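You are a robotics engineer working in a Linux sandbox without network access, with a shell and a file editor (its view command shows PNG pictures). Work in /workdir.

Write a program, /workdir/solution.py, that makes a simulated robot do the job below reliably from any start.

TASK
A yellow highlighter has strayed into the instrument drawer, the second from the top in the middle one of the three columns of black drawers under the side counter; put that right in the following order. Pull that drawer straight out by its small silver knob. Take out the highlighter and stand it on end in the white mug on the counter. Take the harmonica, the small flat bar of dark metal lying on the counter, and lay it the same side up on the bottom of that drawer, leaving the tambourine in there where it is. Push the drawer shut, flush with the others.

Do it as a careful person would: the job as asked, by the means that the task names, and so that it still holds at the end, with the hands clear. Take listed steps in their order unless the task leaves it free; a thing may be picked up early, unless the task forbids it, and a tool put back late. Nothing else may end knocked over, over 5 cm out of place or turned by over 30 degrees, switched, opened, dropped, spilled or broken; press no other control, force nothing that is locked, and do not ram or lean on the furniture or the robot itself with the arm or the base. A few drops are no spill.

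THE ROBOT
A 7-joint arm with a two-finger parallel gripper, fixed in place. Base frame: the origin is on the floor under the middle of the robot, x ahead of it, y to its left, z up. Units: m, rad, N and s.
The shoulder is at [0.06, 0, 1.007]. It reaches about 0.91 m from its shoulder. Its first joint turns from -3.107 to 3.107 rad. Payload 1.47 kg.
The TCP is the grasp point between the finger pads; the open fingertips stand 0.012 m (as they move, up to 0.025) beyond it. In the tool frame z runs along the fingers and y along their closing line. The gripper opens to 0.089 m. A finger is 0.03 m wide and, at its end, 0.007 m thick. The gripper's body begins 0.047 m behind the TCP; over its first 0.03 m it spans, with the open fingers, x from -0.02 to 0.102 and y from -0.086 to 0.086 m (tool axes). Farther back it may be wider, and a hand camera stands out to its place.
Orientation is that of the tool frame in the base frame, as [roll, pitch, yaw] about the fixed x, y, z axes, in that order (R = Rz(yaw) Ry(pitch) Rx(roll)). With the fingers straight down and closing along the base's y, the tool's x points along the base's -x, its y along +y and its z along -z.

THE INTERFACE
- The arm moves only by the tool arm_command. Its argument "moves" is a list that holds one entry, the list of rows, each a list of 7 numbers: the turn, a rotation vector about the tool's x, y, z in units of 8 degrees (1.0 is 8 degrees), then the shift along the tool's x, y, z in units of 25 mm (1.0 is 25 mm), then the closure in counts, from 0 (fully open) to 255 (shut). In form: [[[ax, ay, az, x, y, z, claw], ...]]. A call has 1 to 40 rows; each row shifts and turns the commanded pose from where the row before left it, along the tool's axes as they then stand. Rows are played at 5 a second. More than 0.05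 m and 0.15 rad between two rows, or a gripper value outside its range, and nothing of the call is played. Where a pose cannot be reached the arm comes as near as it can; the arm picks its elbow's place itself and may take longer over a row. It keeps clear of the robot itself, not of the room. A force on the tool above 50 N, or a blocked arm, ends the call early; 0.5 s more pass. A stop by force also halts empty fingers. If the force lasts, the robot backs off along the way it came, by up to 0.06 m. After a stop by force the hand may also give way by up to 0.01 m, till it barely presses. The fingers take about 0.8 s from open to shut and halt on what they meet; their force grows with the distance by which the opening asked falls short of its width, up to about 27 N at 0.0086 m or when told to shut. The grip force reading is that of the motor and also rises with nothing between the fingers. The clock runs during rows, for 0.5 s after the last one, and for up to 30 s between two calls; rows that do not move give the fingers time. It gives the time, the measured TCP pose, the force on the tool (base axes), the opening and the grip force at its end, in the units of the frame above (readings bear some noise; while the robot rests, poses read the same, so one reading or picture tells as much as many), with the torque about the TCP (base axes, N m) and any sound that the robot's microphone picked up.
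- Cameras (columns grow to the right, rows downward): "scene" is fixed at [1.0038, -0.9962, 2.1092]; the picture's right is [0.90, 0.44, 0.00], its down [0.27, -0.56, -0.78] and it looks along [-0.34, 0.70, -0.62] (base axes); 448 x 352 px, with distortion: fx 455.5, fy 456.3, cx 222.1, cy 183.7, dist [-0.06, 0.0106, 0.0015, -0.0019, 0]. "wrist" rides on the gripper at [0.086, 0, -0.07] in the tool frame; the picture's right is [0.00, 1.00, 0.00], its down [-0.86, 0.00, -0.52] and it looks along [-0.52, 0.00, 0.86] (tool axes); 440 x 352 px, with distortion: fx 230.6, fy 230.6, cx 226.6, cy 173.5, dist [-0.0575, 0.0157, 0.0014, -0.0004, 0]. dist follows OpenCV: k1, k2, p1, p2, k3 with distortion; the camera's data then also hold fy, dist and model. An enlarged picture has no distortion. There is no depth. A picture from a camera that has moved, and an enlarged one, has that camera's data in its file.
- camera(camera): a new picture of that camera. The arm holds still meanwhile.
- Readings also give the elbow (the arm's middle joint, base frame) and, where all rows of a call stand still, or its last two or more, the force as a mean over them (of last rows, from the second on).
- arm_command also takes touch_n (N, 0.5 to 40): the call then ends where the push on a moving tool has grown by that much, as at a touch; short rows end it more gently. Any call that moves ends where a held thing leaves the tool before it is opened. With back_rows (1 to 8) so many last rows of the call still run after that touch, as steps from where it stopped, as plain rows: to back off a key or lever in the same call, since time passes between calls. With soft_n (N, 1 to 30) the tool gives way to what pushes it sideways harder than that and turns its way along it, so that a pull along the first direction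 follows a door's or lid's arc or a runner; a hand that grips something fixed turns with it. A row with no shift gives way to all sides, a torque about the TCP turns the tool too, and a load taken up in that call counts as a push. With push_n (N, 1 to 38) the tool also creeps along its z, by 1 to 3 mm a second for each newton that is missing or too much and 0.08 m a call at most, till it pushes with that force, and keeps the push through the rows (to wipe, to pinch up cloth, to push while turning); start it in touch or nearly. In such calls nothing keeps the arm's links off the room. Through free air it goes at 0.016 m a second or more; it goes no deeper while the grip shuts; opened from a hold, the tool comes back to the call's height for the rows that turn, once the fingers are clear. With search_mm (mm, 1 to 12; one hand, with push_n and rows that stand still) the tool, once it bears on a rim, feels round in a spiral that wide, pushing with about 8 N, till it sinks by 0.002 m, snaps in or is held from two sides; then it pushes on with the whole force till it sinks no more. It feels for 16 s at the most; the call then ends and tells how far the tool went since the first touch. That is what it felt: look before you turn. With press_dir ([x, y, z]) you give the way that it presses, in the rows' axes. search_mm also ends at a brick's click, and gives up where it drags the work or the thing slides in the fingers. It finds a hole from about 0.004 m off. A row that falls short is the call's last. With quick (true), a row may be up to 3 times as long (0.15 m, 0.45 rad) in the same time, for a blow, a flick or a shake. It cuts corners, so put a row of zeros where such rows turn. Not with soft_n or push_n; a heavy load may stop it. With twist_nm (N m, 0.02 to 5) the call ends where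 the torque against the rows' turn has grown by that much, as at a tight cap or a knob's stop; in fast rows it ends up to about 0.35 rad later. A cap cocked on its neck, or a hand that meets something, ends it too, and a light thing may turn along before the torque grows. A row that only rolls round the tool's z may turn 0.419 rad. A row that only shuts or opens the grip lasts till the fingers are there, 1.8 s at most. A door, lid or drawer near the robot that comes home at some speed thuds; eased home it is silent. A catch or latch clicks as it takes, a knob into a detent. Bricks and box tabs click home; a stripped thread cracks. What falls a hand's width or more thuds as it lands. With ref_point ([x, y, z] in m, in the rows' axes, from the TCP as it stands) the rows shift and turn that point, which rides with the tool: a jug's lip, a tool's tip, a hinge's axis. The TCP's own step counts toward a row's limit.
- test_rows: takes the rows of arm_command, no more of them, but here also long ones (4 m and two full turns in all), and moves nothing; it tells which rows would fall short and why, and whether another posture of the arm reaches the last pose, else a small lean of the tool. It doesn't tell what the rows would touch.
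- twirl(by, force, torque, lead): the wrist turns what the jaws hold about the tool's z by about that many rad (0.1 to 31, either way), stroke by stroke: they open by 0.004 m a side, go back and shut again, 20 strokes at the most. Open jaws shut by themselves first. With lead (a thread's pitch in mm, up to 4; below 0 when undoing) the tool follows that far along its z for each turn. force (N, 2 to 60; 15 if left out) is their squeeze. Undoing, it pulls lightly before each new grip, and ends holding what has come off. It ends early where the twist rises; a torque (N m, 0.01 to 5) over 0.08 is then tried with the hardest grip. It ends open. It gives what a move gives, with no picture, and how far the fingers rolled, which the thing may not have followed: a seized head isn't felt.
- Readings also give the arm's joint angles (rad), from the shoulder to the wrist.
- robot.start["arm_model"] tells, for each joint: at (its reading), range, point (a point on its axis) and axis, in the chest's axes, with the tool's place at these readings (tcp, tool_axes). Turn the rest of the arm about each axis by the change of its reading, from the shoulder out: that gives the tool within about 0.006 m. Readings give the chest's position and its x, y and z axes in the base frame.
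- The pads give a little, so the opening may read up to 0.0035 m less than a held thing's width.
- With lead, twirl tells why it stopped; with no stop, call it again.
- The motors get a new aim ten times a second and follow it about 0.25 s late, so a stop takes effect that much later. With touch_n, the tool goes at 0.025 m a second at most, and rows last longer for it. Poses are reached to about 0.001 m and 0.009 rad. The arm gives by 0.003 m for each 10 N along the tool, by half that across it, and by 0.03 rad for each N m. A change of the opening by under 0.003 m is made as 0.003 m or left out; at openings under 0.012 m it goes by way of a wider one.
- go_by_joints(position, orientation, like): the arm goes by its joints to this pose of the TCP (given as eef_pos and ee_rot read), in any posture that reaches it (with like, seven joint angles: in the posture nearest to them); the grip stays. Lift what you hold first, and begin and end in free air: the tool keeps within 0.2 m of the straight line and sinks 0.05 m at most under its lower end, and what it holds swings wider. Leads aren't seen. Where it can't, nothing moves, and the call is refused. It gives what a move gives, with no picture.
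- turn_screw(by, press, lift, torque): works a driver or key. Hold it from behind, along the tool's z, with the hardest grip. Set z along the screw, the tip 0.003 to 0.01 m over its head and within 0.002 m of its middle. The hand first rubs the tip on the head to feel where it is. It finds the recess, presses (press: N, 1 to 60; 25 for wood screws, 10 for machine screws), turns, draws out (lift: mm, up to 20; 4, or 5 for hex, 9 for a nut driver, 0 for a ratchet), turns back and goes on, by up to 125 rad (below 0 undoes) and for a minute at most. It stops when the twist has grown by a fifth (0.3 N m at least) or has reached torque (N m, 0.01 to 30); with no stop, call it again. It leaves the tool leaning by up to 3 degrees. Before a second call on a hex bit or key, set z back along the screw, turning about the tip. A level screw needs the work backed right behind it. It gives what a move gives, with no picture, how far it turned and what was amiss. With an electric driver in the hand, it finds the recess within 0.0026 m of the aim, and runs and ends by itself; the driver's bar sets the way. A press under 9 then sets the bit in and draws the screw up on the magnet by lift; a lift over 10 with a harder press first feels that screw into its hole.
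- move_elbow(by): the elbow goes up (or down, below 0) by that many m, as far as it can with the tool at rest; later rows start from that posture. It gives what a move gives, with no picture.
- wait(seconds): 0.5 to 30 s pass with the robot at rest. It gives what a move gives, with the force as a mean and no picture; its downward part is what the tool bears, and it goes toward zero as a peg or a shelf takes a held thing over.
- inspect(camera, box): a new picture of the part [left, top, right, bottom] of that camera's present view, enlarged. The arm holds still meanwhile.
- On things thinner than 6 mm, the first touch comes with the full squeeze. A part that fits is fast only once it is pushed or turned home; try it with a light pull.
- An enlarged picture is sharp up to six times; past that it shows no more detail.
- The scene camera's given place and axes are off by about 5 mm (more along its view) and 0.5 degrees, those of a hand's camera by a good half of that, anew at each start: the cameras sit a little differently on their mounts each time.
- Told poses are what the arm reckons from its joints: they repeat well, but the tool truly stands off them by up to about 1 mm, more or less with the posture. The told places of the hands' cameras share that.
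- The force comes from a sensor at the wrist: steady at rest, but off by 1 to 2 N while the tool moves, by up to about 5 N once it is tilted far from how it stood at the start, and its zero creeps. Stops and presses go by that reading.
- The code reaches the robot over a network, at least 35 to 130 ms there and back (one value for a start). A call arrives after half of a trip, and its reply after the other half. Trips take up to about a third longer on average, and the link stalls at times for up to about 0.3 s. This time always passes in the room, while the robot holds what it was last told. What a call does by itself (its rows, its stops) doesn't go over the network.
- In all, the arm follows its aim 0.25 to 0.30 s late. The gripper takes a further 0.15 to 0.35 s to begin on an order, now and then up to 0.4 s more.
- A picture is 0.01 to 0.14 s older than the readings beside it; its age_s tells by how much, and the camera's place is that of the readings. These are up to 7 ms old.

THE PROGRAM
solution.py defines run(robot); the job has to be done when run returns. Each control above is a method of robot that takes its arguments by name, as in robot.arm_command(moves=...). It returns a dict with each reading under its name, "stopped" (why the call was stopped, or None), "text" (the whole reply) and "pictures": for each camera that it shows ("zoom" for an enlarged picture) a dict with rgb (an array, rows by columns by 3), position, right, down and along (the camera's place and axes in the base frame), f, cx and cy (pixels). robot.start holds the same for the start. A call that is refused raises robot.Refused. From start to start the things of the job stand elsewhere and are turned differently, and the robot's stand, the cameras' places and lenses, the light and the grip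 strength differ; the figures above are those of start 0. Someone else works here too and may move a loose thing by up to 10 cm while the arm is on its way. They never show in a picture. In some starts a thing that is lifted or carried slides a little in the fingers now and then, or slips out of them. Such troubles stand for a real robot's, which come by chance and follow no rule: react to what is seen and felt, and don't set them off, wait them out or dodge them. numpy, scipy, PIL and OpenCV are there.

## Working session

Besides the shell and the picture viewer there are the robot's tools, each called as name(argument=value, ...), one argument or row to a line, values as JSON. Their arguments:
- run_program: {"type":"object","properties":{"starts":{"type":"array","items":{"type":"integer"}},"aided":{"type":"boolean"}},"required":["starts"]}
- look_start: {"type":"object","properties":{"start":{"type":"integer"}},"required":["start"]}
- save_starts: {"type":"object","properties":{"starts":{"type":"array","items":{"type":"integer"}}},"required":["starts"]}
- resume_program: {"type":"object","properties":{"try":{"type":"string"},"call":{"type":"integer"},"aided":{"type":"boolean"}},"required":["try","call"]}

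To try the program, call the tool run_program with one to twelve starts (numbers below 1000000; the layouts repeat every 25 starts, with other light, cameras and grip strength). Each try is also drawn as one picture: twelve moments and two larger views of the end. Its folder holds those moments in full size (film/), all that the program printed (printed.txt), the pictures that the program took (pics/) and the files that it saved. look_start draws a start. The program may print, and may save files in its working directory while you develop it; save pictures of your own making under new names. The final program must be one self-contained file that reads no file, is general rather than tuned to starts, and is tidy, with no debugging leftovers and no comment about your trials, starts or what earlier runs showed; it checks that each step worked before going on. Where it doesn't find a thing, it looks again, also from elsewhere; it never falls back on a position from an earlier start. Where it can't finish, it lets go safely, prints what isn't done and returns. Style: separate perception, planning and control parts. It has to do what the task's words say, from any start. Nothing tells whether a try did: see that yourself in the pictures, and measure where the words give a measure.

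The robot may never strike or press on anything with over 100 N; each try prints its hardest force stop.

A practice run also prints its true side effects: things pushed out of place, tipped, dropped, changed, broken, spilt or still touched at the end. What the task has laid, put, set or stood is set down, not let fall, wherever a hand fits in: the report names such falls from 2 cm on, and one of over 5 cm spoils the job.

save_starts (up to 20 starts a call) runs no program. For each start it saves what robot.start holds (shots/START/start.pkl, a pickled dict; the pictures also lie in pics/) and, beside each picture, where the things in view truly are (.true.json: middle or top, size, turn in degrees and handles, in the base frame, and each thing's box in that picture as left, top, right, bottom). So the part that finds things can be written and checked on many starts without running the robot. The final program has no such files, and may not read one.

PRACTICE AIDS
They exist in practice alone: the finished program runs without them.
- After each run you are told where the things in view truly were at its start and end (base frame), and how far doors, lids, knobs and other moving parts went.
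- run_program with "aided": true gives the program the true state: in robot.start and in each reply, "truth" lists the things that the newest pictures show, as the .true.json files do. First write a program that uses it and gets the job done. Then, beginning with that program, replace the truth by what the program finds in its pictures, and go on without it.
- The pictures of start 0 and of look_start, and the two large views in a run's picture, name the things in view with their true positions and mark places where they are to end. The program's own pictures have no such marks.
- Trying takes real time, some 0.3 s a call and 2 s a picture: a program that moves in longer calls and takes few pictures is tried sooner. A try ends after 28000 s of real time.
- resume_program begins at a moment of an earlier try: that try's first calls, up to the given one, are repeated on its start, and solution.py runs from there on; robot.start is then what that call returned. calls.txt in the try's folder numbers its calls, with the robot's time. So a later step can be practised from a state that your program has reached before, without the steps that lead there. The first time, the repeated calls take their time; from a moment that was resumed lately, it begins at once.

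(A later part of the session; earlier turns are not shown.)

run_program(
  starts=[0],
  aided=true,
)

```text
start 0: the program ran to its end; ended at 17 s after 20 calls; force stops 0; side effects: none; picture: runs/003_start0/film.png
truly, at the start (base frame, m): centre second drawer middle [0.745, 0.363, 0.547], slid to 0.0 (shut 0.0, open 0.26); mug middle [0.407, 0.583, 0.927], turned 164.0 degrees; harmonica middle [0.586, 0.458, 0.89], turned 135.0 degrees; lid middle [0.727, 0.28, 1.137], turned -45.0 degrees; water jug middle [0.725, 0.282, 1.01], turned -45.0 degrees
truly, at the end (base frame, m): centre second drawer middle [0.745, 0.363, 0.547], slid to 0.0 (shut 0.0, open 0.26); mug middle [0.407, 0.583, 0.927], turned 164.0 degrees; harmonica middle [0.586, 0.458, 0.89], turned 135.0 degrees; centre first drawer middle [0.746, 0.363, 0.725], slid to 0.0 (shut 0.0, open 0.26); centre third drawer middle [0.745, 0.363, 0.369], slid to 0.0 (shut 0.0, open 0.26); water jug middle [0.725, 0.282, 1.01], turned -45.0 degrees; microphone channel fader middle [0.809, 0.124, 0.939], slid to -0.0 (shut 0.0, open 0.056); pick jar middle [0.872, 0.314, 0.905], turned -45.0 degrees; guitar channel fader middle [0.832, 0.103, 0.939], slid to -0.0 (shut 0.0, open 0.056); desk lamp button middle [0.815, 0.433, 0.902], slid to -0.0 (shut 0.0, open 0.002); lid middle [0.872, 0.314, 0.927], turned -45.0 degrees; keys channel fader middle [0.855, 0.083, 0.939], slid to -0.0 (shut 0.0, open 0.056); microphone pan knob middle [0.872, 0.193, 0.951], turned to 135.0 degrees (shut 0.0, open 270.0); desk-side second drawer middle [1.025, 0.083, 0.547], slid to 0.0 (shut 0.0, open 0.26); corner second drawer middle [0.466, 0.642, 0.547], slid to 0.0 (shut 0.0,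 open 0.26)
truly, parts that move: centre second drawer slides from 0 (shut) to 260 (open) mm: 0 at the start, 0 to 0 on the way, 0 at the end; microphone channel fader slides from 0 (shut) to 56 (open) mm: -0 at the start, -0 to -0 on the way, -0 at the end; microphone pan knob turns from 0 (shut) to 270 (open) degrees: 135 at the start, 135 to 135 on the way, 135 at the end; centre first drawer slides from 0 (shut) to 260 (open) mm: 0 at the start, 0 to 0 on the way, 0 at the end; aux channel fader slides from 0 (shut) to 56 (open) mm: -0 at the start, -0 to -0 on the way, -0 at the end; guitar pan knob turns from 0 (shut) to 270 (open) degrees: 135 at the start, 135 to 135 on the way, 135 at the end; computer channel fader slides from 0 (shut) to 56 (open) mm: -0 at the start, -0 to -0 on the way, -0 at the end; centre third drawer slides from 0 (shut) to 260 (open) mm: 0 at the start, 0 to 0 on the way, 0 at the end
3, 0.547], 'handles': [[0.641, 0.258, 0.576]], 'moves': 'slides', 'axis': [-0.71, -0.71, 0.0], 'now': 0.0, 'shut_open': [0.0, 0.26]}, {'name': 'mug', 'centre': [0.407, 0.583, 0.927], 'size': [0.116, 0.078, 0.095], 'yaw': 164.0, 'tilt': 0, 'foot_top_z': [0.88, 0.975], 'handles': [[0.356, 0.597, 0.935]]}, {'name': 'harmonica', 'centre': [0.586, 0.458, 0.89], 'size': [0.102, 0.028, 0.021], 'yaw': 135.0, 'tilt': 0, 'foot_top_z': [0.88, 0.901]}, {'name': 'centre first drawer', 'centre': [0.746, 0.363, 0.725], 'handles': [[0.641, 0.258, 0.752]], 'moves': 'slides', 'axis': [-0.71, -0.71, 0.0], 'now': 0.0, 'shut_open': [0.0, 0.26]}, {'name': 'centre third drawer', 'centre': [0.745, 0.363, 0.369], 'handles': [[0.641, 0.258, 0.398]], 'moves': 'slides', 'axis': [-0.71, -0.71, 0.0], 'now': 0.0, 'shut_open': [0.0, 0.26]}, {'name': 'water jug', 'centre': [0.725, 0.282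, 1.01], 'size': [0.156, 0.152, 0.26], 'yaw': -45.0, 'tilt': 0, 'foot_top_z': [0.88, 1.14], 'handles': [[0.681, 0.326, 1.09]]}, {'name': 'microphone channel fader', 'centre': [0.809, 0.124, 0.939], 'moves': 'slides', 'axis': [0.67, 0.73, 0.14], 'now': -0.0, 'shut_open': [0.0, 0.056]}, {'name': 'pick jar', 'centre': [0.872, 0.314, 0.905], 'size': [0.048, 0.048, 0.05], 'yaw': -45.0, 'tilt': 0, 'foot_top_z': [0.88, 0.93]}, {'name': 'guitar channel fader', 'centre': [0.832, 0.103, 0.939], 'moves': 'slides', 'axis': [0.67, 0.73, 0.14], 'now': -0.0, 'shut_open': [0.0, 0.056]}, {'name': 'desk lamp button', 'centre': [0.815, 0.433, 0.902], 'moves': 'slides', 'axis': [0.71, 0.71, 0.0], 'now': -0.0, 'shut_open': [0.0, 0.002]}, {'name': 'lid', 'centre': [0.872, 0.314, 0.927], 'size': [0.047, 0.047, 0.013], 'yaw': -45.0, 'tilt': 0, 'foot_top_z': [0.92, 0.933]}, {'name': 'keys channel fader', 'centre': [0.855, 0.083, 0.939], 'moves': 'slides', 'axis': [0.67, 0.73, 0.14], 'now': -0.0, 'shut_open': [0.0, 0.056]}, {'name': 'microphone pan knob', 'centre': [0.872, 0.193, 0.951], 'handles': [[0.872, 0.193, 0.952]], 'moves': 'turns', 'axis': [0.09, 0.1, -0.99], 'pivot': [0.872, 0.194, 0.946], 'now': 135.0, 'shut_open': [0.0, 270.0]}, {'name': 'desk-side second drawer', 'centre': [1.025, 0.083, 0.547], 'handles': [[0.921, -0.021, 0.576]], 'moves': 'slides', 'axis': [-0.71, -0.71, 0.0], 'now': 0.0, 'shut_open': [0.0, 0.26]}, {'name': 'corner second drawer', 'centre': [0.466, 0.642, 0.547], 'handles': [[0.362, 0.538, 0.576]], 'moves': 'slides', 'axis': [-0.71, -0.71, 0.0], 'now': 0.0, 'shut_open': [0.0, 0.26]}], 'pictures': {}}
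```

```bash
cd /workdir; ls runs/003_start0 runs/003_start0/pics; cut -c1-420 runs/003_start0/printed.txt; cat runs/003_start0/calls.txt | cut -c1-150
```

```text
runs/003_start0:
calls.txt
film
film.png
pics
printed.txt
shots.pkl
solution.py

runs/003_start0/pics:
000_scene.json
000_scene.png
000_wrist.json
000_wrist.png
001_scene.json
001_scene.png
002_zoom.json
002_zoom.png
004_wrist.json
004_wrist.png
006_wrist.json
006_wrist.png
009_wrist.json
009_wrist.png
011_wrist.json
011_wrist.png
014_wrist.json
014_wrist.png
016_wrist.json
016_wrist.png
018_wrist.json
018_wrist.png
019_zoom.json
019_zoom.png
020_scene.json
020_scene.png
021_zoom.json
021_zoom.png
/workdir/runs/003_start0 ['Refused', 'start']
[{'name': 'centre second drawer', 'centre': [0.745, 0.363, 0.547], 'handles': [[0.641, 0.258, 0.576]], 'moves': 'slides', 'axis': [-0.71, -0.71, 0.0], 'now': 0.0, 'shut_open': [0.0, 0.26]}, {'name': 'mug', 'centre': [0.407, 0.583, 0.927], 'size': [0.116, 0.078, 0.095], 'yaw': 164.0, 'tilt': 0, 'foot_top_z': [0.88, 0.975], 'handles': [[0.356, 0.597, 0.935]]}, {'name': 'harmonica', 'centre': [0.586, 0.458, 0.89], 'size
move [0.3935 0.1519 1.1   ] err [-0.0002 -0.0002 -0.0003] [-0.0943  0.     -0.1038] F [0.8, 0.0, -0.6] w 0.0888 stop None q [1.59, -1.332, -0.712, 2.473, -0.934, 1.281, -2.772] t 2.5 []
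clock: 2.5
eef_pos: [0.3933, 0.1517, 1.0997]
ee_rot: [-3.142, 0.6, -2.354]
force: [0.8, 0.0, -0.6]
wrist_torque: [0.02, 0.06, 0.02]
width: 0.0888
grip_force: 0.0
joint angles: [1.59, -1.332, -0.712, 2.473, -0.934, 1.281, -2.772]
elbow: [0.0992, -0.2752, 1.115]
joints allow a turn about the tool's z of: [6.283, -0.349]
chest position: [-0.0, -0.0, 1.0071]
chest axes: [[1.0, 0.0, -0.0001], [0.0, 1.0, 0.0001], [0.0001, -0.0001, 1.0]]
move [0.3935 0.1519 1.15  ] err [0.0001 0.0001 0.0002] [ 0.1469 -0.0606 -0.356 ] F [0.5, 0.4, -0.3] w 0.0888 stop None q [1.438, -1.719, -0.815, 2.768, -1.356, 0.843, -2.693] t 4.3 []
move [0.2167 0.3287 1.15  ] err [ 0.0015 -0.0006  0.0013] [-0.2795  0.3405  0.334 ] F [0.6, 0.4, -0.4] w 0.0888 stop None q [1.641, -1.119, -0.211, 2.777, -1.325, 0.801, -1.808] t 7.3 []
move [0.5349 0.0105 1.15  ] err [-0.1013  0.101   0.0019] [5.485  0.0497 2.2827] F [0.9, 0.3, -0.2] w 0.0888 stop None q [1.674, -2.016, -0.831, 2.571, -1.283, 1.138, -3.054] t 10.7 []
move [0.4642 0.0812 0.9   ] err [-0.0005 -0.0003 -0.0002] [-0.1241 -0.0572 -0.0601] F [0.2, 0.2, -0.2] w 0.0888 stop None q [1.515, -1.607, -1.316, 2.592, -1.464, 1.243, -2.944] t 12.9 []
move [0.4996 0.1166 0.7   ] err [ 0.0005  0.0001 -0.0006] [-0.0268 -0.1147 -0.1398] F [0.2, 0.1, -0.2] w 0.0888 stop None q [1.698, -1.578, -2.066, 2.391, -2.225, 0.574, -2.738] t 14.9 []
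move [0.5986 0.2156 0.6   ] err [ 0.     -0.0004 -0.0002] [0.28   0.1147 0.0719] F [0.4, -0.1, -0.4] w 0.0888 stop None q [2.265, -1.784, -2.136, 1.77, -2.508, 0.354, -2.407] t 16.7 []
{'stopped': None, 'text': 'would fall short: row 2 (row 2: joint 1, 2 at its end (1 is at the shoulder); short by 0.605 m and 0.0 rad; no clear posture reaches the last pose from here)', 'would fall short': 'row 2 (row 2: joint 1, 2 at its end (1 is at the shoulder); short by 0.605 m and 0.0 rad; no clear posture reaches the last pose from here)', 'truth': [{'name': 'centre second drawer', 'centre': [0.745, 0.363, 0.
1 0.1 s camera
2 0.2 s inspect
3 2.5 s arm_command
4 2.6 s camera
5 4.3 s arm_command
6 4.4 s camera
7 7.3 s arm_command
8 7.4 s camera
9 10.7 s arm_command
10 10.8 s camera
11 12.9 s arm_command
12 13.0 s camera
13 14.9 s arm_command
14 15.0 s camera
15 16.7 s arm_command
16 16.8 s camera
17 17.0 s inspect
18 17.1 s camera
19 17.2 s inspect
20 17.4 s test_rows
```

View /workdir/runs/003_start0/film.png

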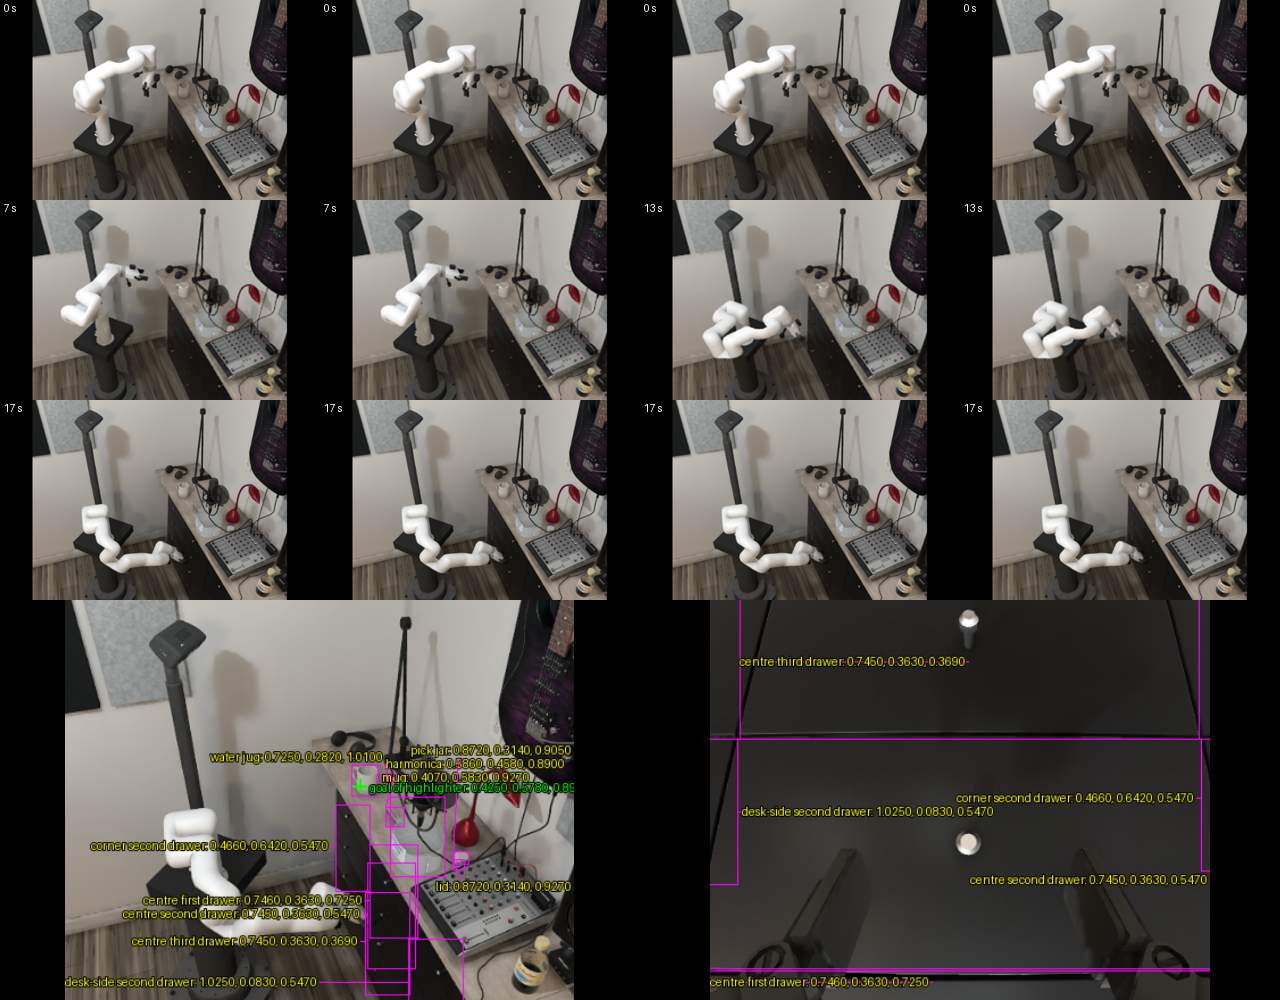

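```bash
cd /workdir; cat > dev/mont.py <<'EOF'
import sys,cv2,numpy as np
def mont(out,files,cols=4,size=None):
    ims=[cv2.imread(f) if isinstance(f,str) else f for f in files]
    if size: ims=[cv2.resize(i,None,fx=size/i.shape[1],fy=size/i.shape[1],interpolation=cv2.INTER_AREA if size<i.shape[1] else cv2.INTER_CUBIC) for i in ims]
    h=max(i.shape[0] for i in ims); w=max(i.shape[1] for i in ims)
    rows=(len(ims)+cols-1)//cols
    o=np.zeros((rows*h,cols*w,3),np.uint8)
    for n,i in enumerate(ims):
        y,x=n//cols*h,n%cols*w
        o[y:y+i.shape[0],x:x+i.shape[1]]=i
        if isinstance(files[n],str): cv2.putText(o,'/'.join(files[n].split('/')[-3::2])[:-4][-24:],(x+3,y+12),0,0.4,(0,255,255),1)
    cv2.imwrite(out,o)
if __name__=='__main__':
    mont(sys.argv[1],sys.argv[4:],int(sys.argv[2]),int(sys.argv[3]))
EOF
cd runs/003_start0/pics; python3 /workdir/dev/mont.py /workdir/pics/m.png 3 520 00[2469]*.png 01[14689]*png; file *zoom.png; cat 019_zoom.json
```

```text
{"position": [0.5204, 0.1374, 0.5864], "right": [-0.7043, 0.7099, -0.0019], "down": [0.1599, 0.1613, 0.9739], "along": [0.6916, 0.6856, -0.2272], "f": 668.4, "cx": 224.6, "cy": 185.9, "age_s": 0.029}bash: file: command not found
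```

View /workdir/pics/m.png

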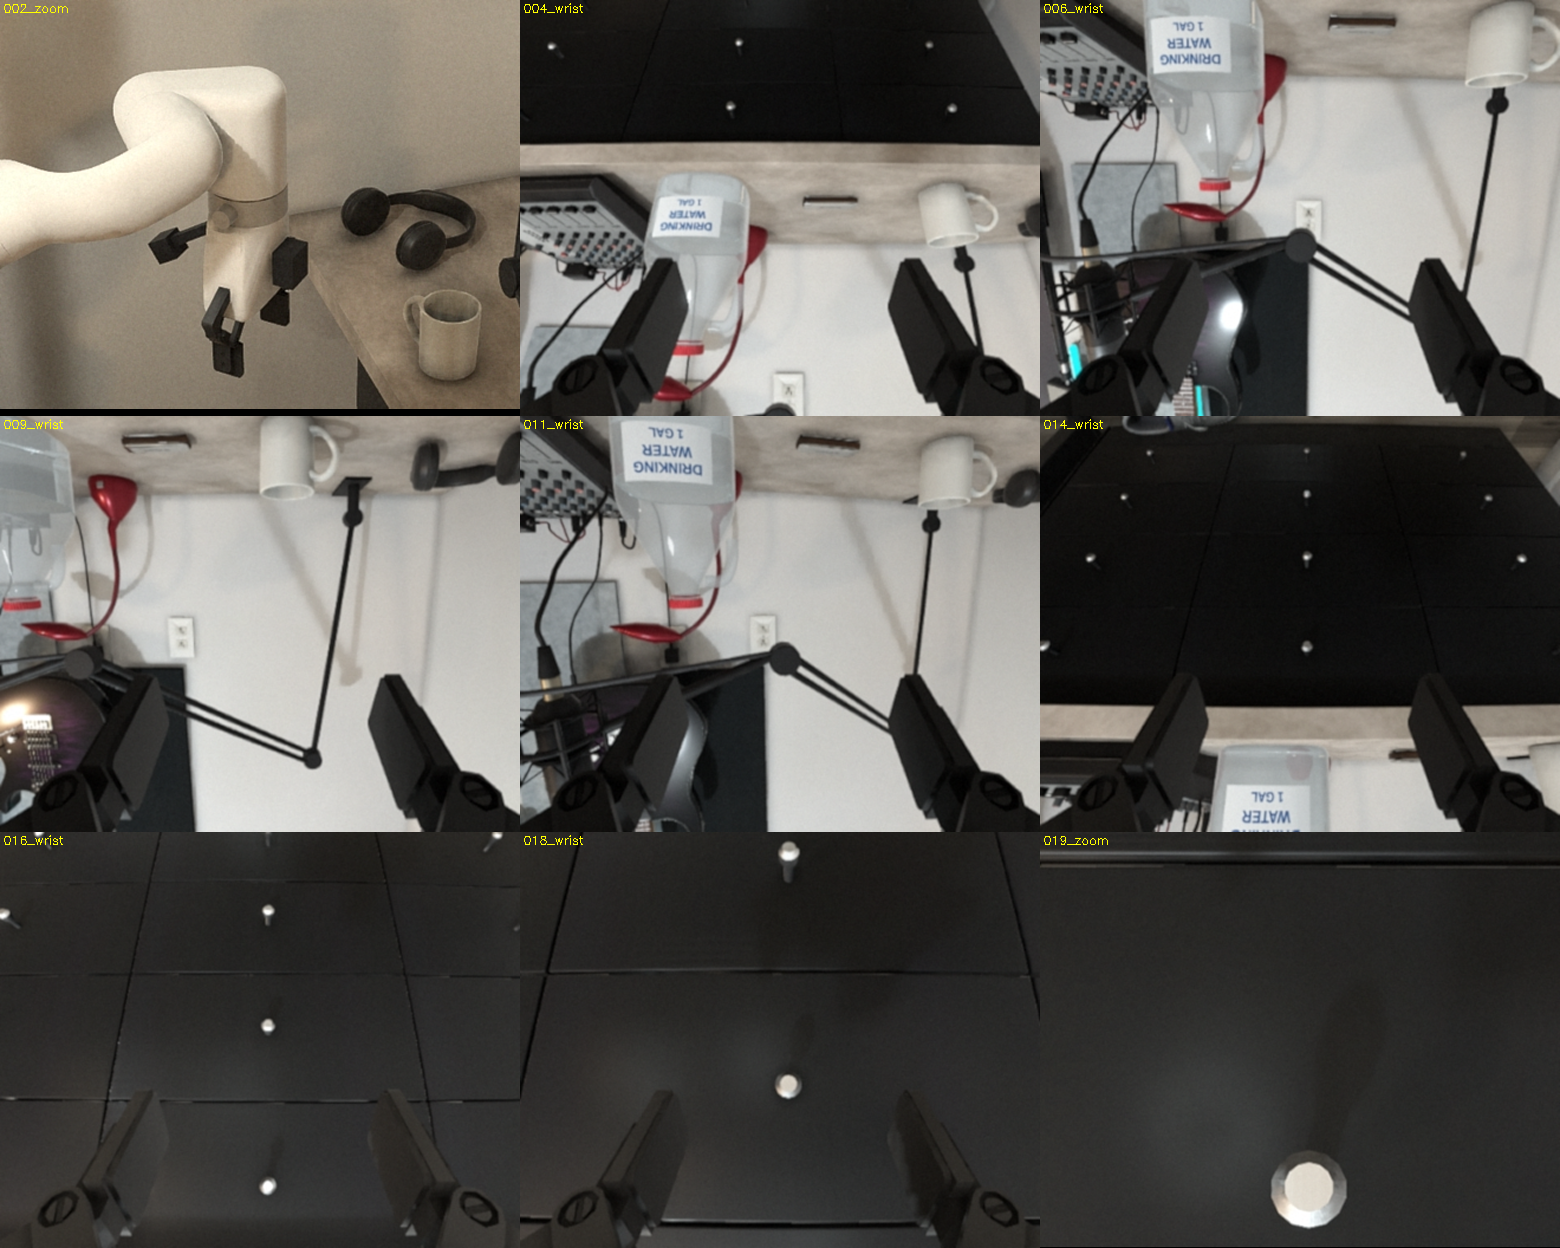

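```bash
cd /workdir; cat > dev/cam.py <<'EOF'
import numpy as np, cv2, json, pickle
np.set_printoptions(precision=4,suppress=True,linewidth=200)
class Cam:
    def __init__(s,d):
        s.rgb=d.get('rgb'); s.p=np.array(d['position'],float)
        s.R=np.array([d['right'],d['down'],d['along']],float)
        s.f=np.array([d['f'],d.get('fy',d['f'])]); s.c=np.array([d['cx'],d['cy']])
        s.dist=np.array(d.get('dist',np.zeros(5)),float)
    def _d(s,xy):
        k1,k2,p1,p2,k3=s.dist; x,y=xy[...,0],xy[...,1]; r2=x*x+y*y
        g=1+r2*(k1+r2*(k2+r2*k3))
        return np.stack([x*g+2*p1*x*y+p2*(r2+2*x*x),y*g+p1*(r2+2*y*y)+2*p2*x*y],-1)
    def proj(s,P):
        q=(np.asarray(P,float)-s.p)@s.R.T
        return s._d(q[...,:2]/q[...,2:])*s.f+s.c
    def ray(s,uv):
        t=(np.asarray(uv,float)-s.c)/s.f; xy=t.copy()
        for _ in range(12): xy=xy+t-s._d(xy)
        d=np.concatenate([xy,np.ones(xy.shape[:-1]+(1,))],-1)@s.R
        return d/np.linalg.norm(d,axis=-1,keepdims=True)
    def onz(s,uv,z):
        d=s.ray(uv); return s.p+d*((z-s.p[2])/d[...,2:])
def load(path):
    d=json.load(open(path.replace('.png','.json'))); d['rgb']=cv2.imread(path)[:,:,::-1].copy(); return Cam(d)
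def tri(obs):
    A=np.zeros((3,3)); b=np.zeros(3)
    for c,uv in obs:
        d=c.ray(uv); M=np.eye(3)-np.outer(d,d); A+=M; b+=M@c.p
    P=np.linalg.solve(A,b)
    return P,[float(np.round(np.linalg.norm(c.proj(P)-uv),1)) for c,uv in obs]
def frame(s):
    t={x['name']:x for c in ['scene','wrist'] for x in json.load(open(f'/workdir/shots/{s}/pics/000_{c}.true.json'))['things']}
    dr=t['centre second drawer']; k=np.array(dr['handles'][0]); a=-np.array(dr['axis']); a/=np.linalg.norm(a)
    l=np.array([-a[1],a[0],0]); return np.array([a,l,[0,0,1]]), np.array([k[0],k[1],0]), t
def incab(c,s):
    R,o,_=frame(s); c.p=R@(c.p-o); c.R=c.R@R.T; return c
def start(s,cam):
    return Cam(pickle.load(open(f'/workdir/shots/{s}/start.pkl','rb'))['pictures'][cam])
EOF
cat > dev/t1.py <<'EOF'
from cam import *
W={n:incab(load(f'/workdir/runs/003_start0/pics/{n:03d}_wrist.png'),0) for n in (4,6,9,11,14,16,18)}
S={s:incab(start(s,'scene'),s) for s in range(15)}
k=440/520
def w(n,x,y): return (W[n],np.array([(x%520)*k,(y%416)*k]))
def sc(s,x,y): return (S[s],np.array([x%480,y%360]))
print('low joint',tri([w(6,1300,245),w(9,82,663),w(11,784,658),sc(1,764,100),sc(3,1723,102),sc(4,291,494),sc(5,757,460),sc(6,1222,454),sc(8,272,96),sc(9,757,90),sc(14,1232,485)]))
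print('top joint',tri([w(9,312,759),sc(0,300,20),sc(7,1682,380)]))
print('base joint',tri([w(6,1497,103),w(9,352,517),w(11,931,524),sc(1,738,100),sc(4,273,449),sc(6,1165,458)]))
print('lid',tri([w(6,1214,185),w(11,685,602),sc(1,814,137),sc(6,1272,483)]))
print('mic top',tri([sc(1,857,50),sc(6,1327,403),sc(4,388,497),sc(9,857,26),sc(14,1352,462)]))
print('mic bottom',tri([w(6,1088,250),w(11,547,680),sc(6,1316,490),sc(9,845,118)]))
print('lamp base',W[9].onz(np.array([112,490-416])*k,0.9))
print('headph',W[9].onz(np.array([425,465-416])*k,0.91),S[6].onz([1100-960,489-360],0.91),S[6].onz([1124-960,493-360],0.91))
print('counter front top',W[4].onz(np.array([[10,162],[260,162],[500,162]])*k,0.88))
print('counter back',W[4].onz(np.array([[270,243],[380,243]])*k,0.88))
print('counter corner',S[6].onz([[1073-960,503-360],[1135-960,468-360]],0.88),S[9].onz([[613-480,144]],0.88))
for name,obs in dict(k2=[w(14,1306,558),w(16,268,1025),w(18,788,1085),w(4,740,43)],k1=[w(14,1306,648),w(16,268,1186),w(4,731,106)],k3=[w(14,1306,494),w(16,268,911),w(18,788,852)]).items(): print(name,tri(obs))
for s,pts in {1:[(492,272),(548,226),(632,231),(597,309)],6:[(1112,611)],0:[(72,243),(133,206),(177,220),(125,276)]}.items():
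    R,o,_=frame(s)
    print('platform',s,np.array([R.T@S[s].onz([x%480,y%360],0.74)+o for x,y in pts]))
EOF
cd dev; python3 t1.py
```

```text
low joint (array([0.0118, 0.0913, 1.217 ]), [2.6, 2.4, 3.1, 5.7, 1.5, 1.8, 2.4, 1.9, 4.0, 2.8, 2.5])
top joint (array([0.2258, 0.4411, 1.5082]), [6.3, 2.8, 3.1])
base joint (array([0.3712, 0.5911, 0.9766]), [9.5, 11.9, 7.5, 10.7, 3.3, 7.3])
lid (array([ 0.0702, -0.0444,  1.1412]), [2.3, 2.9, 5.1, 3.2])
mic top (array([-0.0313, -0.1786,  1.399 ]), [6.8, 3.0, 4.8, 4.0, 2.2])
mic bottom (array([-0.025 , -0.1881,  1.2029]), [7.7, 7.0, 5.6, 3.4])
lamp base [ 0.2965 -0.0019  0.9   ]
headph [0.1406 0.6202 0.91  ] [0.1075 0.743  0.91  ] [0.1372 0.6234 0.91  ]
counter front top [[-0.021  -0.2976  0.88  ]
 [-0.0154  0.0886  0.88  ]
 [-0.0205  0.459   0.88  ]]
counter back [[0.4086 0.1073 0.88  ]
 [0.4121 0.4333 0.88  ]]
counter corner [[-0.0187  0.784   0.88  ]
 [ 0.4565  0.8466  0.88  ]] [[-0.0163  0.7973  0.88  ]]
k2 (array([ 0.0023, -0.0002,  0.5763]), [1.1, 0.6, 0.7, 1.0])
k1 (array([-0.0005, -0.0005,  0.7538]), [1.1, 0.3, 0.7])
k3 (array([-0.0062, -0.0012,  0.4043]), [0.4, 0.2, 1.0])
platform 1 [[-0.2072 -0.0519  0.74  ]
 [-0.1559  0.1867  0.74  ]
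 [ 0.1554  0.2156  0.74  ]
 [ 0.174  -0.1173  0.74  ]]
platform 6 [[0.1898 0.2144 0.74  ]]
platform 0 [[-0.1365 -0.0847  0.74  ]
 [-0.0411  0.2205  0.74  ]
 [ 0.1857  0.2285  0.74  ]
 [ 0.1651 -0.1314  0.74  ]]
```

```bash
cd /workdir/dev; cat > t2.py <<'EOF'
from cam import *
from scipy.spatial.transform import Rotation as Rot
for s in (0,1,14):
    d=pickle.load(open(f'/workdir/shots/{s}/start.pkl','rb')); m=d['arm_model']
    T=np.eye(4); 
    print(s)
    for i in range(7):
        ax=np.array(m['axis'][i]); ax/=np.linalg.norm(ax); pt=np.array(m['point'][i])
        print(i+1,T[:3,:3]@ax,T[:3,:3]@pt+T[:3,3])
        Ti=np.eye(4); Ti[:3,:3]=Rot.from_rotvec(-ax*m['at'][i]).as_matrix(); Ti[:3,3]=pt-Ti[:3,:3]@pt
        T=T@Ti
    print(T[:3,:3]@m['tcp']+T[:3,3],'\n',T[:3,:3]@np.array(m['tool_axes']).T)
W={n:incab(load(f'/workdir/runs/003_start0/pics/{n:03d}_wrist.png'),0) for n in (4,6,9,11,14,16,18)}
k=440/520
def w(n,x,y): return (W[n],np.array([(x%520)*k,(y%416)*k]))
print('low joint',tri([w(6,1300,245),w(9,82,663),w(11,784,658)]))
print('base joint',tri([w(6,1497,103),w(9,352,517),w(11,931,524),w(4,964,263)]))
EOF
python3 t2.py; cd ..; python3 dev/mont.py pics/m.png 2 896 shots/1/pics/000_scene.png shots/6/pics/000_scene.png shots/7/pics/000_scene.png shots/9/pics/000_scene.png
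```

```text
0
1 [0. 0. 1.] [0.06 0.   0.  ]
2 [-0.  1.  0.] [0.06 0.   0.  ]
3 [ 0. -0.  1.] [ 0.06   -0.0001  0.293 ]
4 [0.     1.     0.0001] [ 0.1125 -0.      0.293 ]
5 [-0.0001 -0.0001  1.    ] [0.035  0.     0.6354]
6 [0.     1.     0.0001] [0.035  0.     0.6354]
7 [-0.     -0.0001  1.    ] [-0.0411 -0.0001  0.7324]
[-0.0411  0.      0.8822] 
 [[-1.     -0.     -0.    ]
 [ 0.     -1.     -0.0001]
 [-0.     -0.0001  1.    ]]
1
1 [0. 0. 1.] [0.06 0.   0.  ]
2 [-0.  1.  0.] [0.06 0.   0.  ]
3 [-0.0001 -0.      1.    ] [0.06  0.    0.293]
4 [-0.  1. -0.] [ 0.1125 -0.      0.293 ]
5 [-0.      0.0001  1.    ] [ 0.0349 -0.      0.6355]
6 [-0.      1.     -0.0001] [ 0.0349 -0.      0.6355]
7 [-0.0001  0.0001  1.    ] [-0.0411  0.0001  0.7325]
[-0.0411  0.0001  0.8823] 
 [[-1.      0.0001 -0.0001]
 [-0.0001 -1.      0.0001]
 [-0.0001  0.0001  1.    ]]
14
1 [0. 0. 1.] [0.06 0.   0.  ]
2 [-0.  1.  0.] [0.06 0.   0.  ]
3 [0.     0.0001 1.    ] [0.06   0.0001 0.293 ]
4 [-0.  1. -0.] [0.1125 0.     0.293 ]
5 [0.0001 0.0001 1.    ] [0.035  0.     0.6355]
6 [-0.0002  1.     -0.0001] [0.035  0.     0.6355]
7 [0.0001 0.0001 1.    ] [-0.0411  0.      0.7326]
[-0.0411  0.0001  0.8824] 
 [[-1.      0.0003  0.0001]
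 [-0.0003 -1.      0.0001]
 [ 0.0001  0.0001  1.    ]]
low joint (array([0.0108, 0.0896, 1.2127]), [0.0, 0.7, 0.7])
base joint (array([0.3147, 0.549 , 0.9618]), [0.8, 0.1, 0.4, 0.2])
```

View /workdir/pics/m.png

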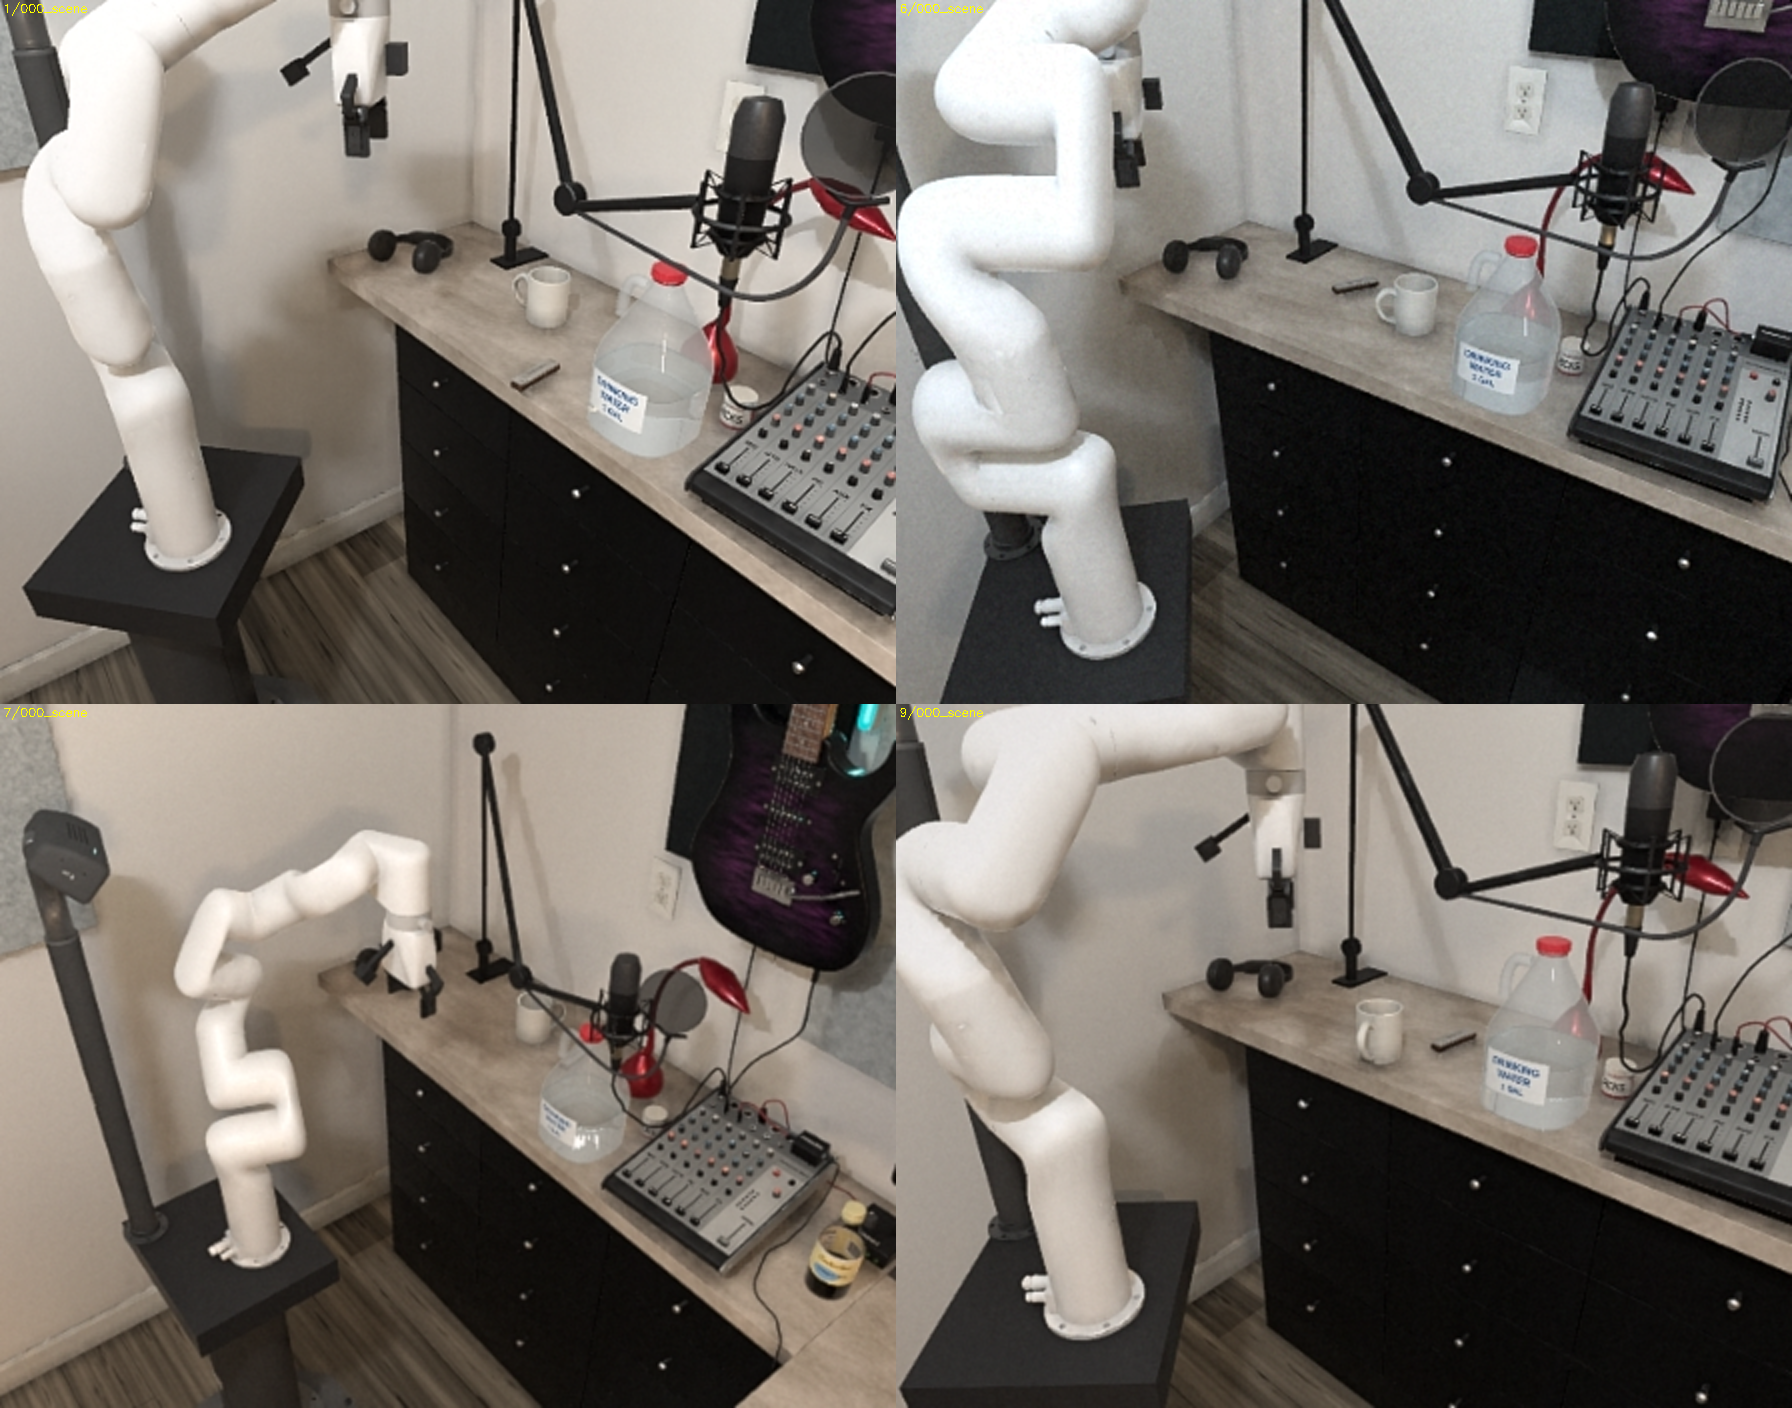

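```bash
cd /workdir/dev; cat > t3.py <<'EOF'
from cam import *
B={s:start(s,'scene') for s in range(15)}
S={s:incab(start(s,'scene'),s) for s in range(15)}
def b(s,x,y): return (B[s],np.array([(x%896)/2-.25,(y%704)/2-.25]))
def c(s,x,y): return (S[s],np.array([(x%896)/2-.25,(y%704)/2-.25]))
def b1(s,x,y): return (B[s],np.array([x%480,y%360.]))
print('FL',tri([b(1,302,458),b(6,1188,500),b(7,279,1168),b(9,1198,1203),b1(0,177,220)]))
print('FR',tri([b(1,214,621),b(7,339,1265),b(9,1163,1380),b1(0,125,276)]))
print('BR',tri([b(1,23,587),b(7,198,1338),b(9,901,1388),b1(0,72,243)]))
print('BL',B[7].onz(b(7,122,1222)[1],0.74))
for o in [b(1,302,458),b(1,214,621),b(1,23,587),b(7,198,1338),b(7,339,1265),b(9,1163,1380),b(9,901,1388),b(9,1198,1203)]: print(o[0].onz(o[1],0.74))
print('mast foot',tri([b(6,1010,542),b(7,147,1226),b(9,1012,1227)]))
print('mast head',tri([b(7,66,855),b1(0,99,38)]))
print('mast joint',tri([b(7,62,940),b1(0,97,76)]))
print('mic holder',tri([c(1,697,203),c(6,1577,180),c(9,1600,860),c(7,597,1003)]))
print('mic top',tri([c(1,761,100),c(6,1634,87),c(9,1654,757),c(7,627,957)]))
print('mic plug',tri([c(1,724,320),c(6,1603,268),c(9,1630,954)]))
print('neck end',tri([c(1,850,203),c(6,1734,168),c(9,1754,840),c(7,667,1037)]))
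print('pop',tri([c(1,868,138),c(6,1754,110),c(9,1765,775),c(7,672,1000)]))
print('jug handle',tri([c(1,627,283),c(6,1483,258),c(9,1515,963)]))
# gooseneck: match curves
cur={1:[(580,215),(620,240),(670,268),(720,291),(760,298),(800,288),(830,257),(850,203)],
6:[(1435,202),(1500,226),(1560,245),(1620,257),(1660,254),(1700,228),(1734,168)],
9:[(1462,897),(1530,913),(1600,928),(1660,935),(1700,925),(1735,890),(1754,840)],
7:[(530,990),(560,1030),(590,1068),(615,1090),(635,1090),(655,1070),(667,1037)]}
from scipy.interpolate import interp1d
for x,y in cur[6][:-1]:
    cc,uv=c(6,x,y); P=cc.p+np.linspace(.5,1.3,400)[:,None]*cc.ray(uv); e=0
    for s in (1,9,7):
        pts=np.array([c(s,*p)[1] for p in cur[s]]); pts=interp1d(np.arange(len(pts)),pts,axis=0)(np.linspace(0,len(pts)-1,200))
        e=e+np.linalg.norm(S[s].proj(P)[:,None]-pts,axis=2).min(1)**2
    print(P[e.argmin()],e.min()**.5)
EOF
python3 t3.py
```

```text
FL (array([0.1881, 0.1659, 0.776 ]), [6.2, 5.8, 10.5, 2.7, 8.2])
FR (array([ 0.166 , -0.1391,  0.7433]), [5.6, 5.4, 6.6, 1.5])
BR (array([-0.129 , -0.1269,  0.746 ]), [6.3, 6.0, 3.9, 8.5])
BL [-0.1272  0.1983  0.74  ]
[0.1467 0.2267 0.74  ]
[ 0.1481 -0.1265  0.74  ]
[-0.1531 -0.1259  0.74  ]
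[-0.1291 -0.1492  0.74  ]
[ 0.1592 -0.162   0.74  ]
[ 0.1768 -0.1279  0.74  ]
[-0.1253 -0.1322  0.74  ]
[0.173  0.2057 0.74  ]
mast foot (array([-0.0944,  0.1509,  0.7519]), [3.3, 1.0, 2.1])
mast head (array([-0.0485,  0.1881,  1.5217]), [3.3, 2.9])
mast joint (array([-0.0874,  0.1899,  1.3786]), [0.8, 0.7])
mic holder (array([-0.0296, -0.1413,  1.2853]), [8.4, 1.3, 2.3, 3.7])
mic top (array([-0.0269, -0.1851,  1.3952]), [9.0, 0.7, 2.2, 4.8])
mic plug (array([-0.0555, -0.2018,  1.192 ]), [1.3, 1.8, 1.8])
neck end (array([-0.0559, -0.3047,  1.332 ]), [10.8, 2.2, 4.3, 5.3])
pop (array([-0.0553, -0.3032,  1.3897]), [10.0, 3.8, 4.8, 4.1])
jug handle (array([ 0.0095, -0.0219,  1.1356]), [4.4, 1.3, 5.2])
[0.0204 0.0651 1.2007] 5.672302356380103
[-0.025  -0.0547  1.2056] 1.7089876428668116
[-0.0595 -0.1464  1.2134] 3.8169454385049884
[-0.0962 -0.2244  1.2311] 6.226774816275203
[-0.116  -0.2664  1.2526] 7.6184859667815985
[-0.062  -0.2917  1.27  ] 9.699641263623272
```

```bash
cd /workdir/dev; cat > t4.py <<'EOF'
from cam import *
from scipy.spatial.transform import Rotation as Rot
from mont import mont
import sys
AX=np.array([[0,0,1],[0,1,0],[0,0,1],[0,1,0],[0,0,1],[0,1,0],[0,0,1.]])
PT=np.array([[.06,0,0],[.06,0,0],[.06,0,.293],[.1125,0,.293],[.035,0,.6355],[.035,0,.6355],[-.041,0,.7325]])+[0,0,1.007]
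def fk(q):
    T=np.eye(4); out=[]
    for a,p,t in zip(AX,PT,q):
        Ti=np.eye(4); Ti[:3,:3]=Rot.from_rotvec(a*t).as_matrix(); Ti[:3,3]=p-Ti[:3,:3]@p; T=T@Ti; out.append(T)
    return out
def tl(x,y,z): return (-.041-x,-y,.8824+z)
CAPS=[(1,(.06,0,0),(.06,.085,0),.05),(1,(.06,.085,0),(.06,.085,.11),.05),(1,(.06,.085,.11),(.06,0,.12),.05),(1,(.06,0,.12),(.06,0,.2),.05),
(2,(.06,0,.2),(.1125,0,.293),.05),(3,(.1125,0,.293),(.1125,-.08,.293),.048),(3,(.1125,-.08,.293),(.035,-.08,.38),.045),(3,(.035,-.08,.38),(.035,0,.40),.045),(3,(.035,0,.40),(.035,0,.5),.045),
(4,(.035,0,.5),(.035,.07,.6355),.042),(5,(.035,0,.6355),(-.041,0,.6355),.042),(5,(-.041,0,.6355),(-.041,0,.72),.042),
(6,tl(0,0,-.14),tl(0,0,-.07),.035),(6,tl(.086,0,-.07),tl(.087,0,-.071),.02),(6,tl(-.045,0,-.1),tl(-.045,0,-.085),.02)]
ims=[]
for s in (0,1,5,7,8,9,10,12,14):
    d=pickle.load(open(f'/workdir/shots/{s}/start.pkl','rb')); c=Cam(d['pictures']['scene']); T=fk(d['joint angles'])
    im=cv2.resize(c.rgb[:,:,::-1],None,fx=2,fy=2,interpolation=cv2.INTER_CUBIC)
    for k,a,b,r in CAPS:
        P=[T[k][:3,:3]@(np.array(v)+[0,0,1.007])+T[k][:3,3] for v in (a,b)]
        uv=[tuple(int(x) for x in c.proj(p)*2+.5) for p in P]
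        col=[(0,0,0),(0,0,255),(0,160,0),(255,0,0),(0,160,255),(255,0,255),(255,255,0)][k]
        cv2.line(im,uv[0],uv[1],col,1)
        for p,u in zip(P,uv): cv2.circle(im,u,int(2*r*c.f[0]/((p-c.p)@c.R[2])),col,1)
    ims.append(im[:600,:600])
mont('/workdir/pics/m.png',ims,3)
EOF
python3 t4.py
```

```text
(no output)
```

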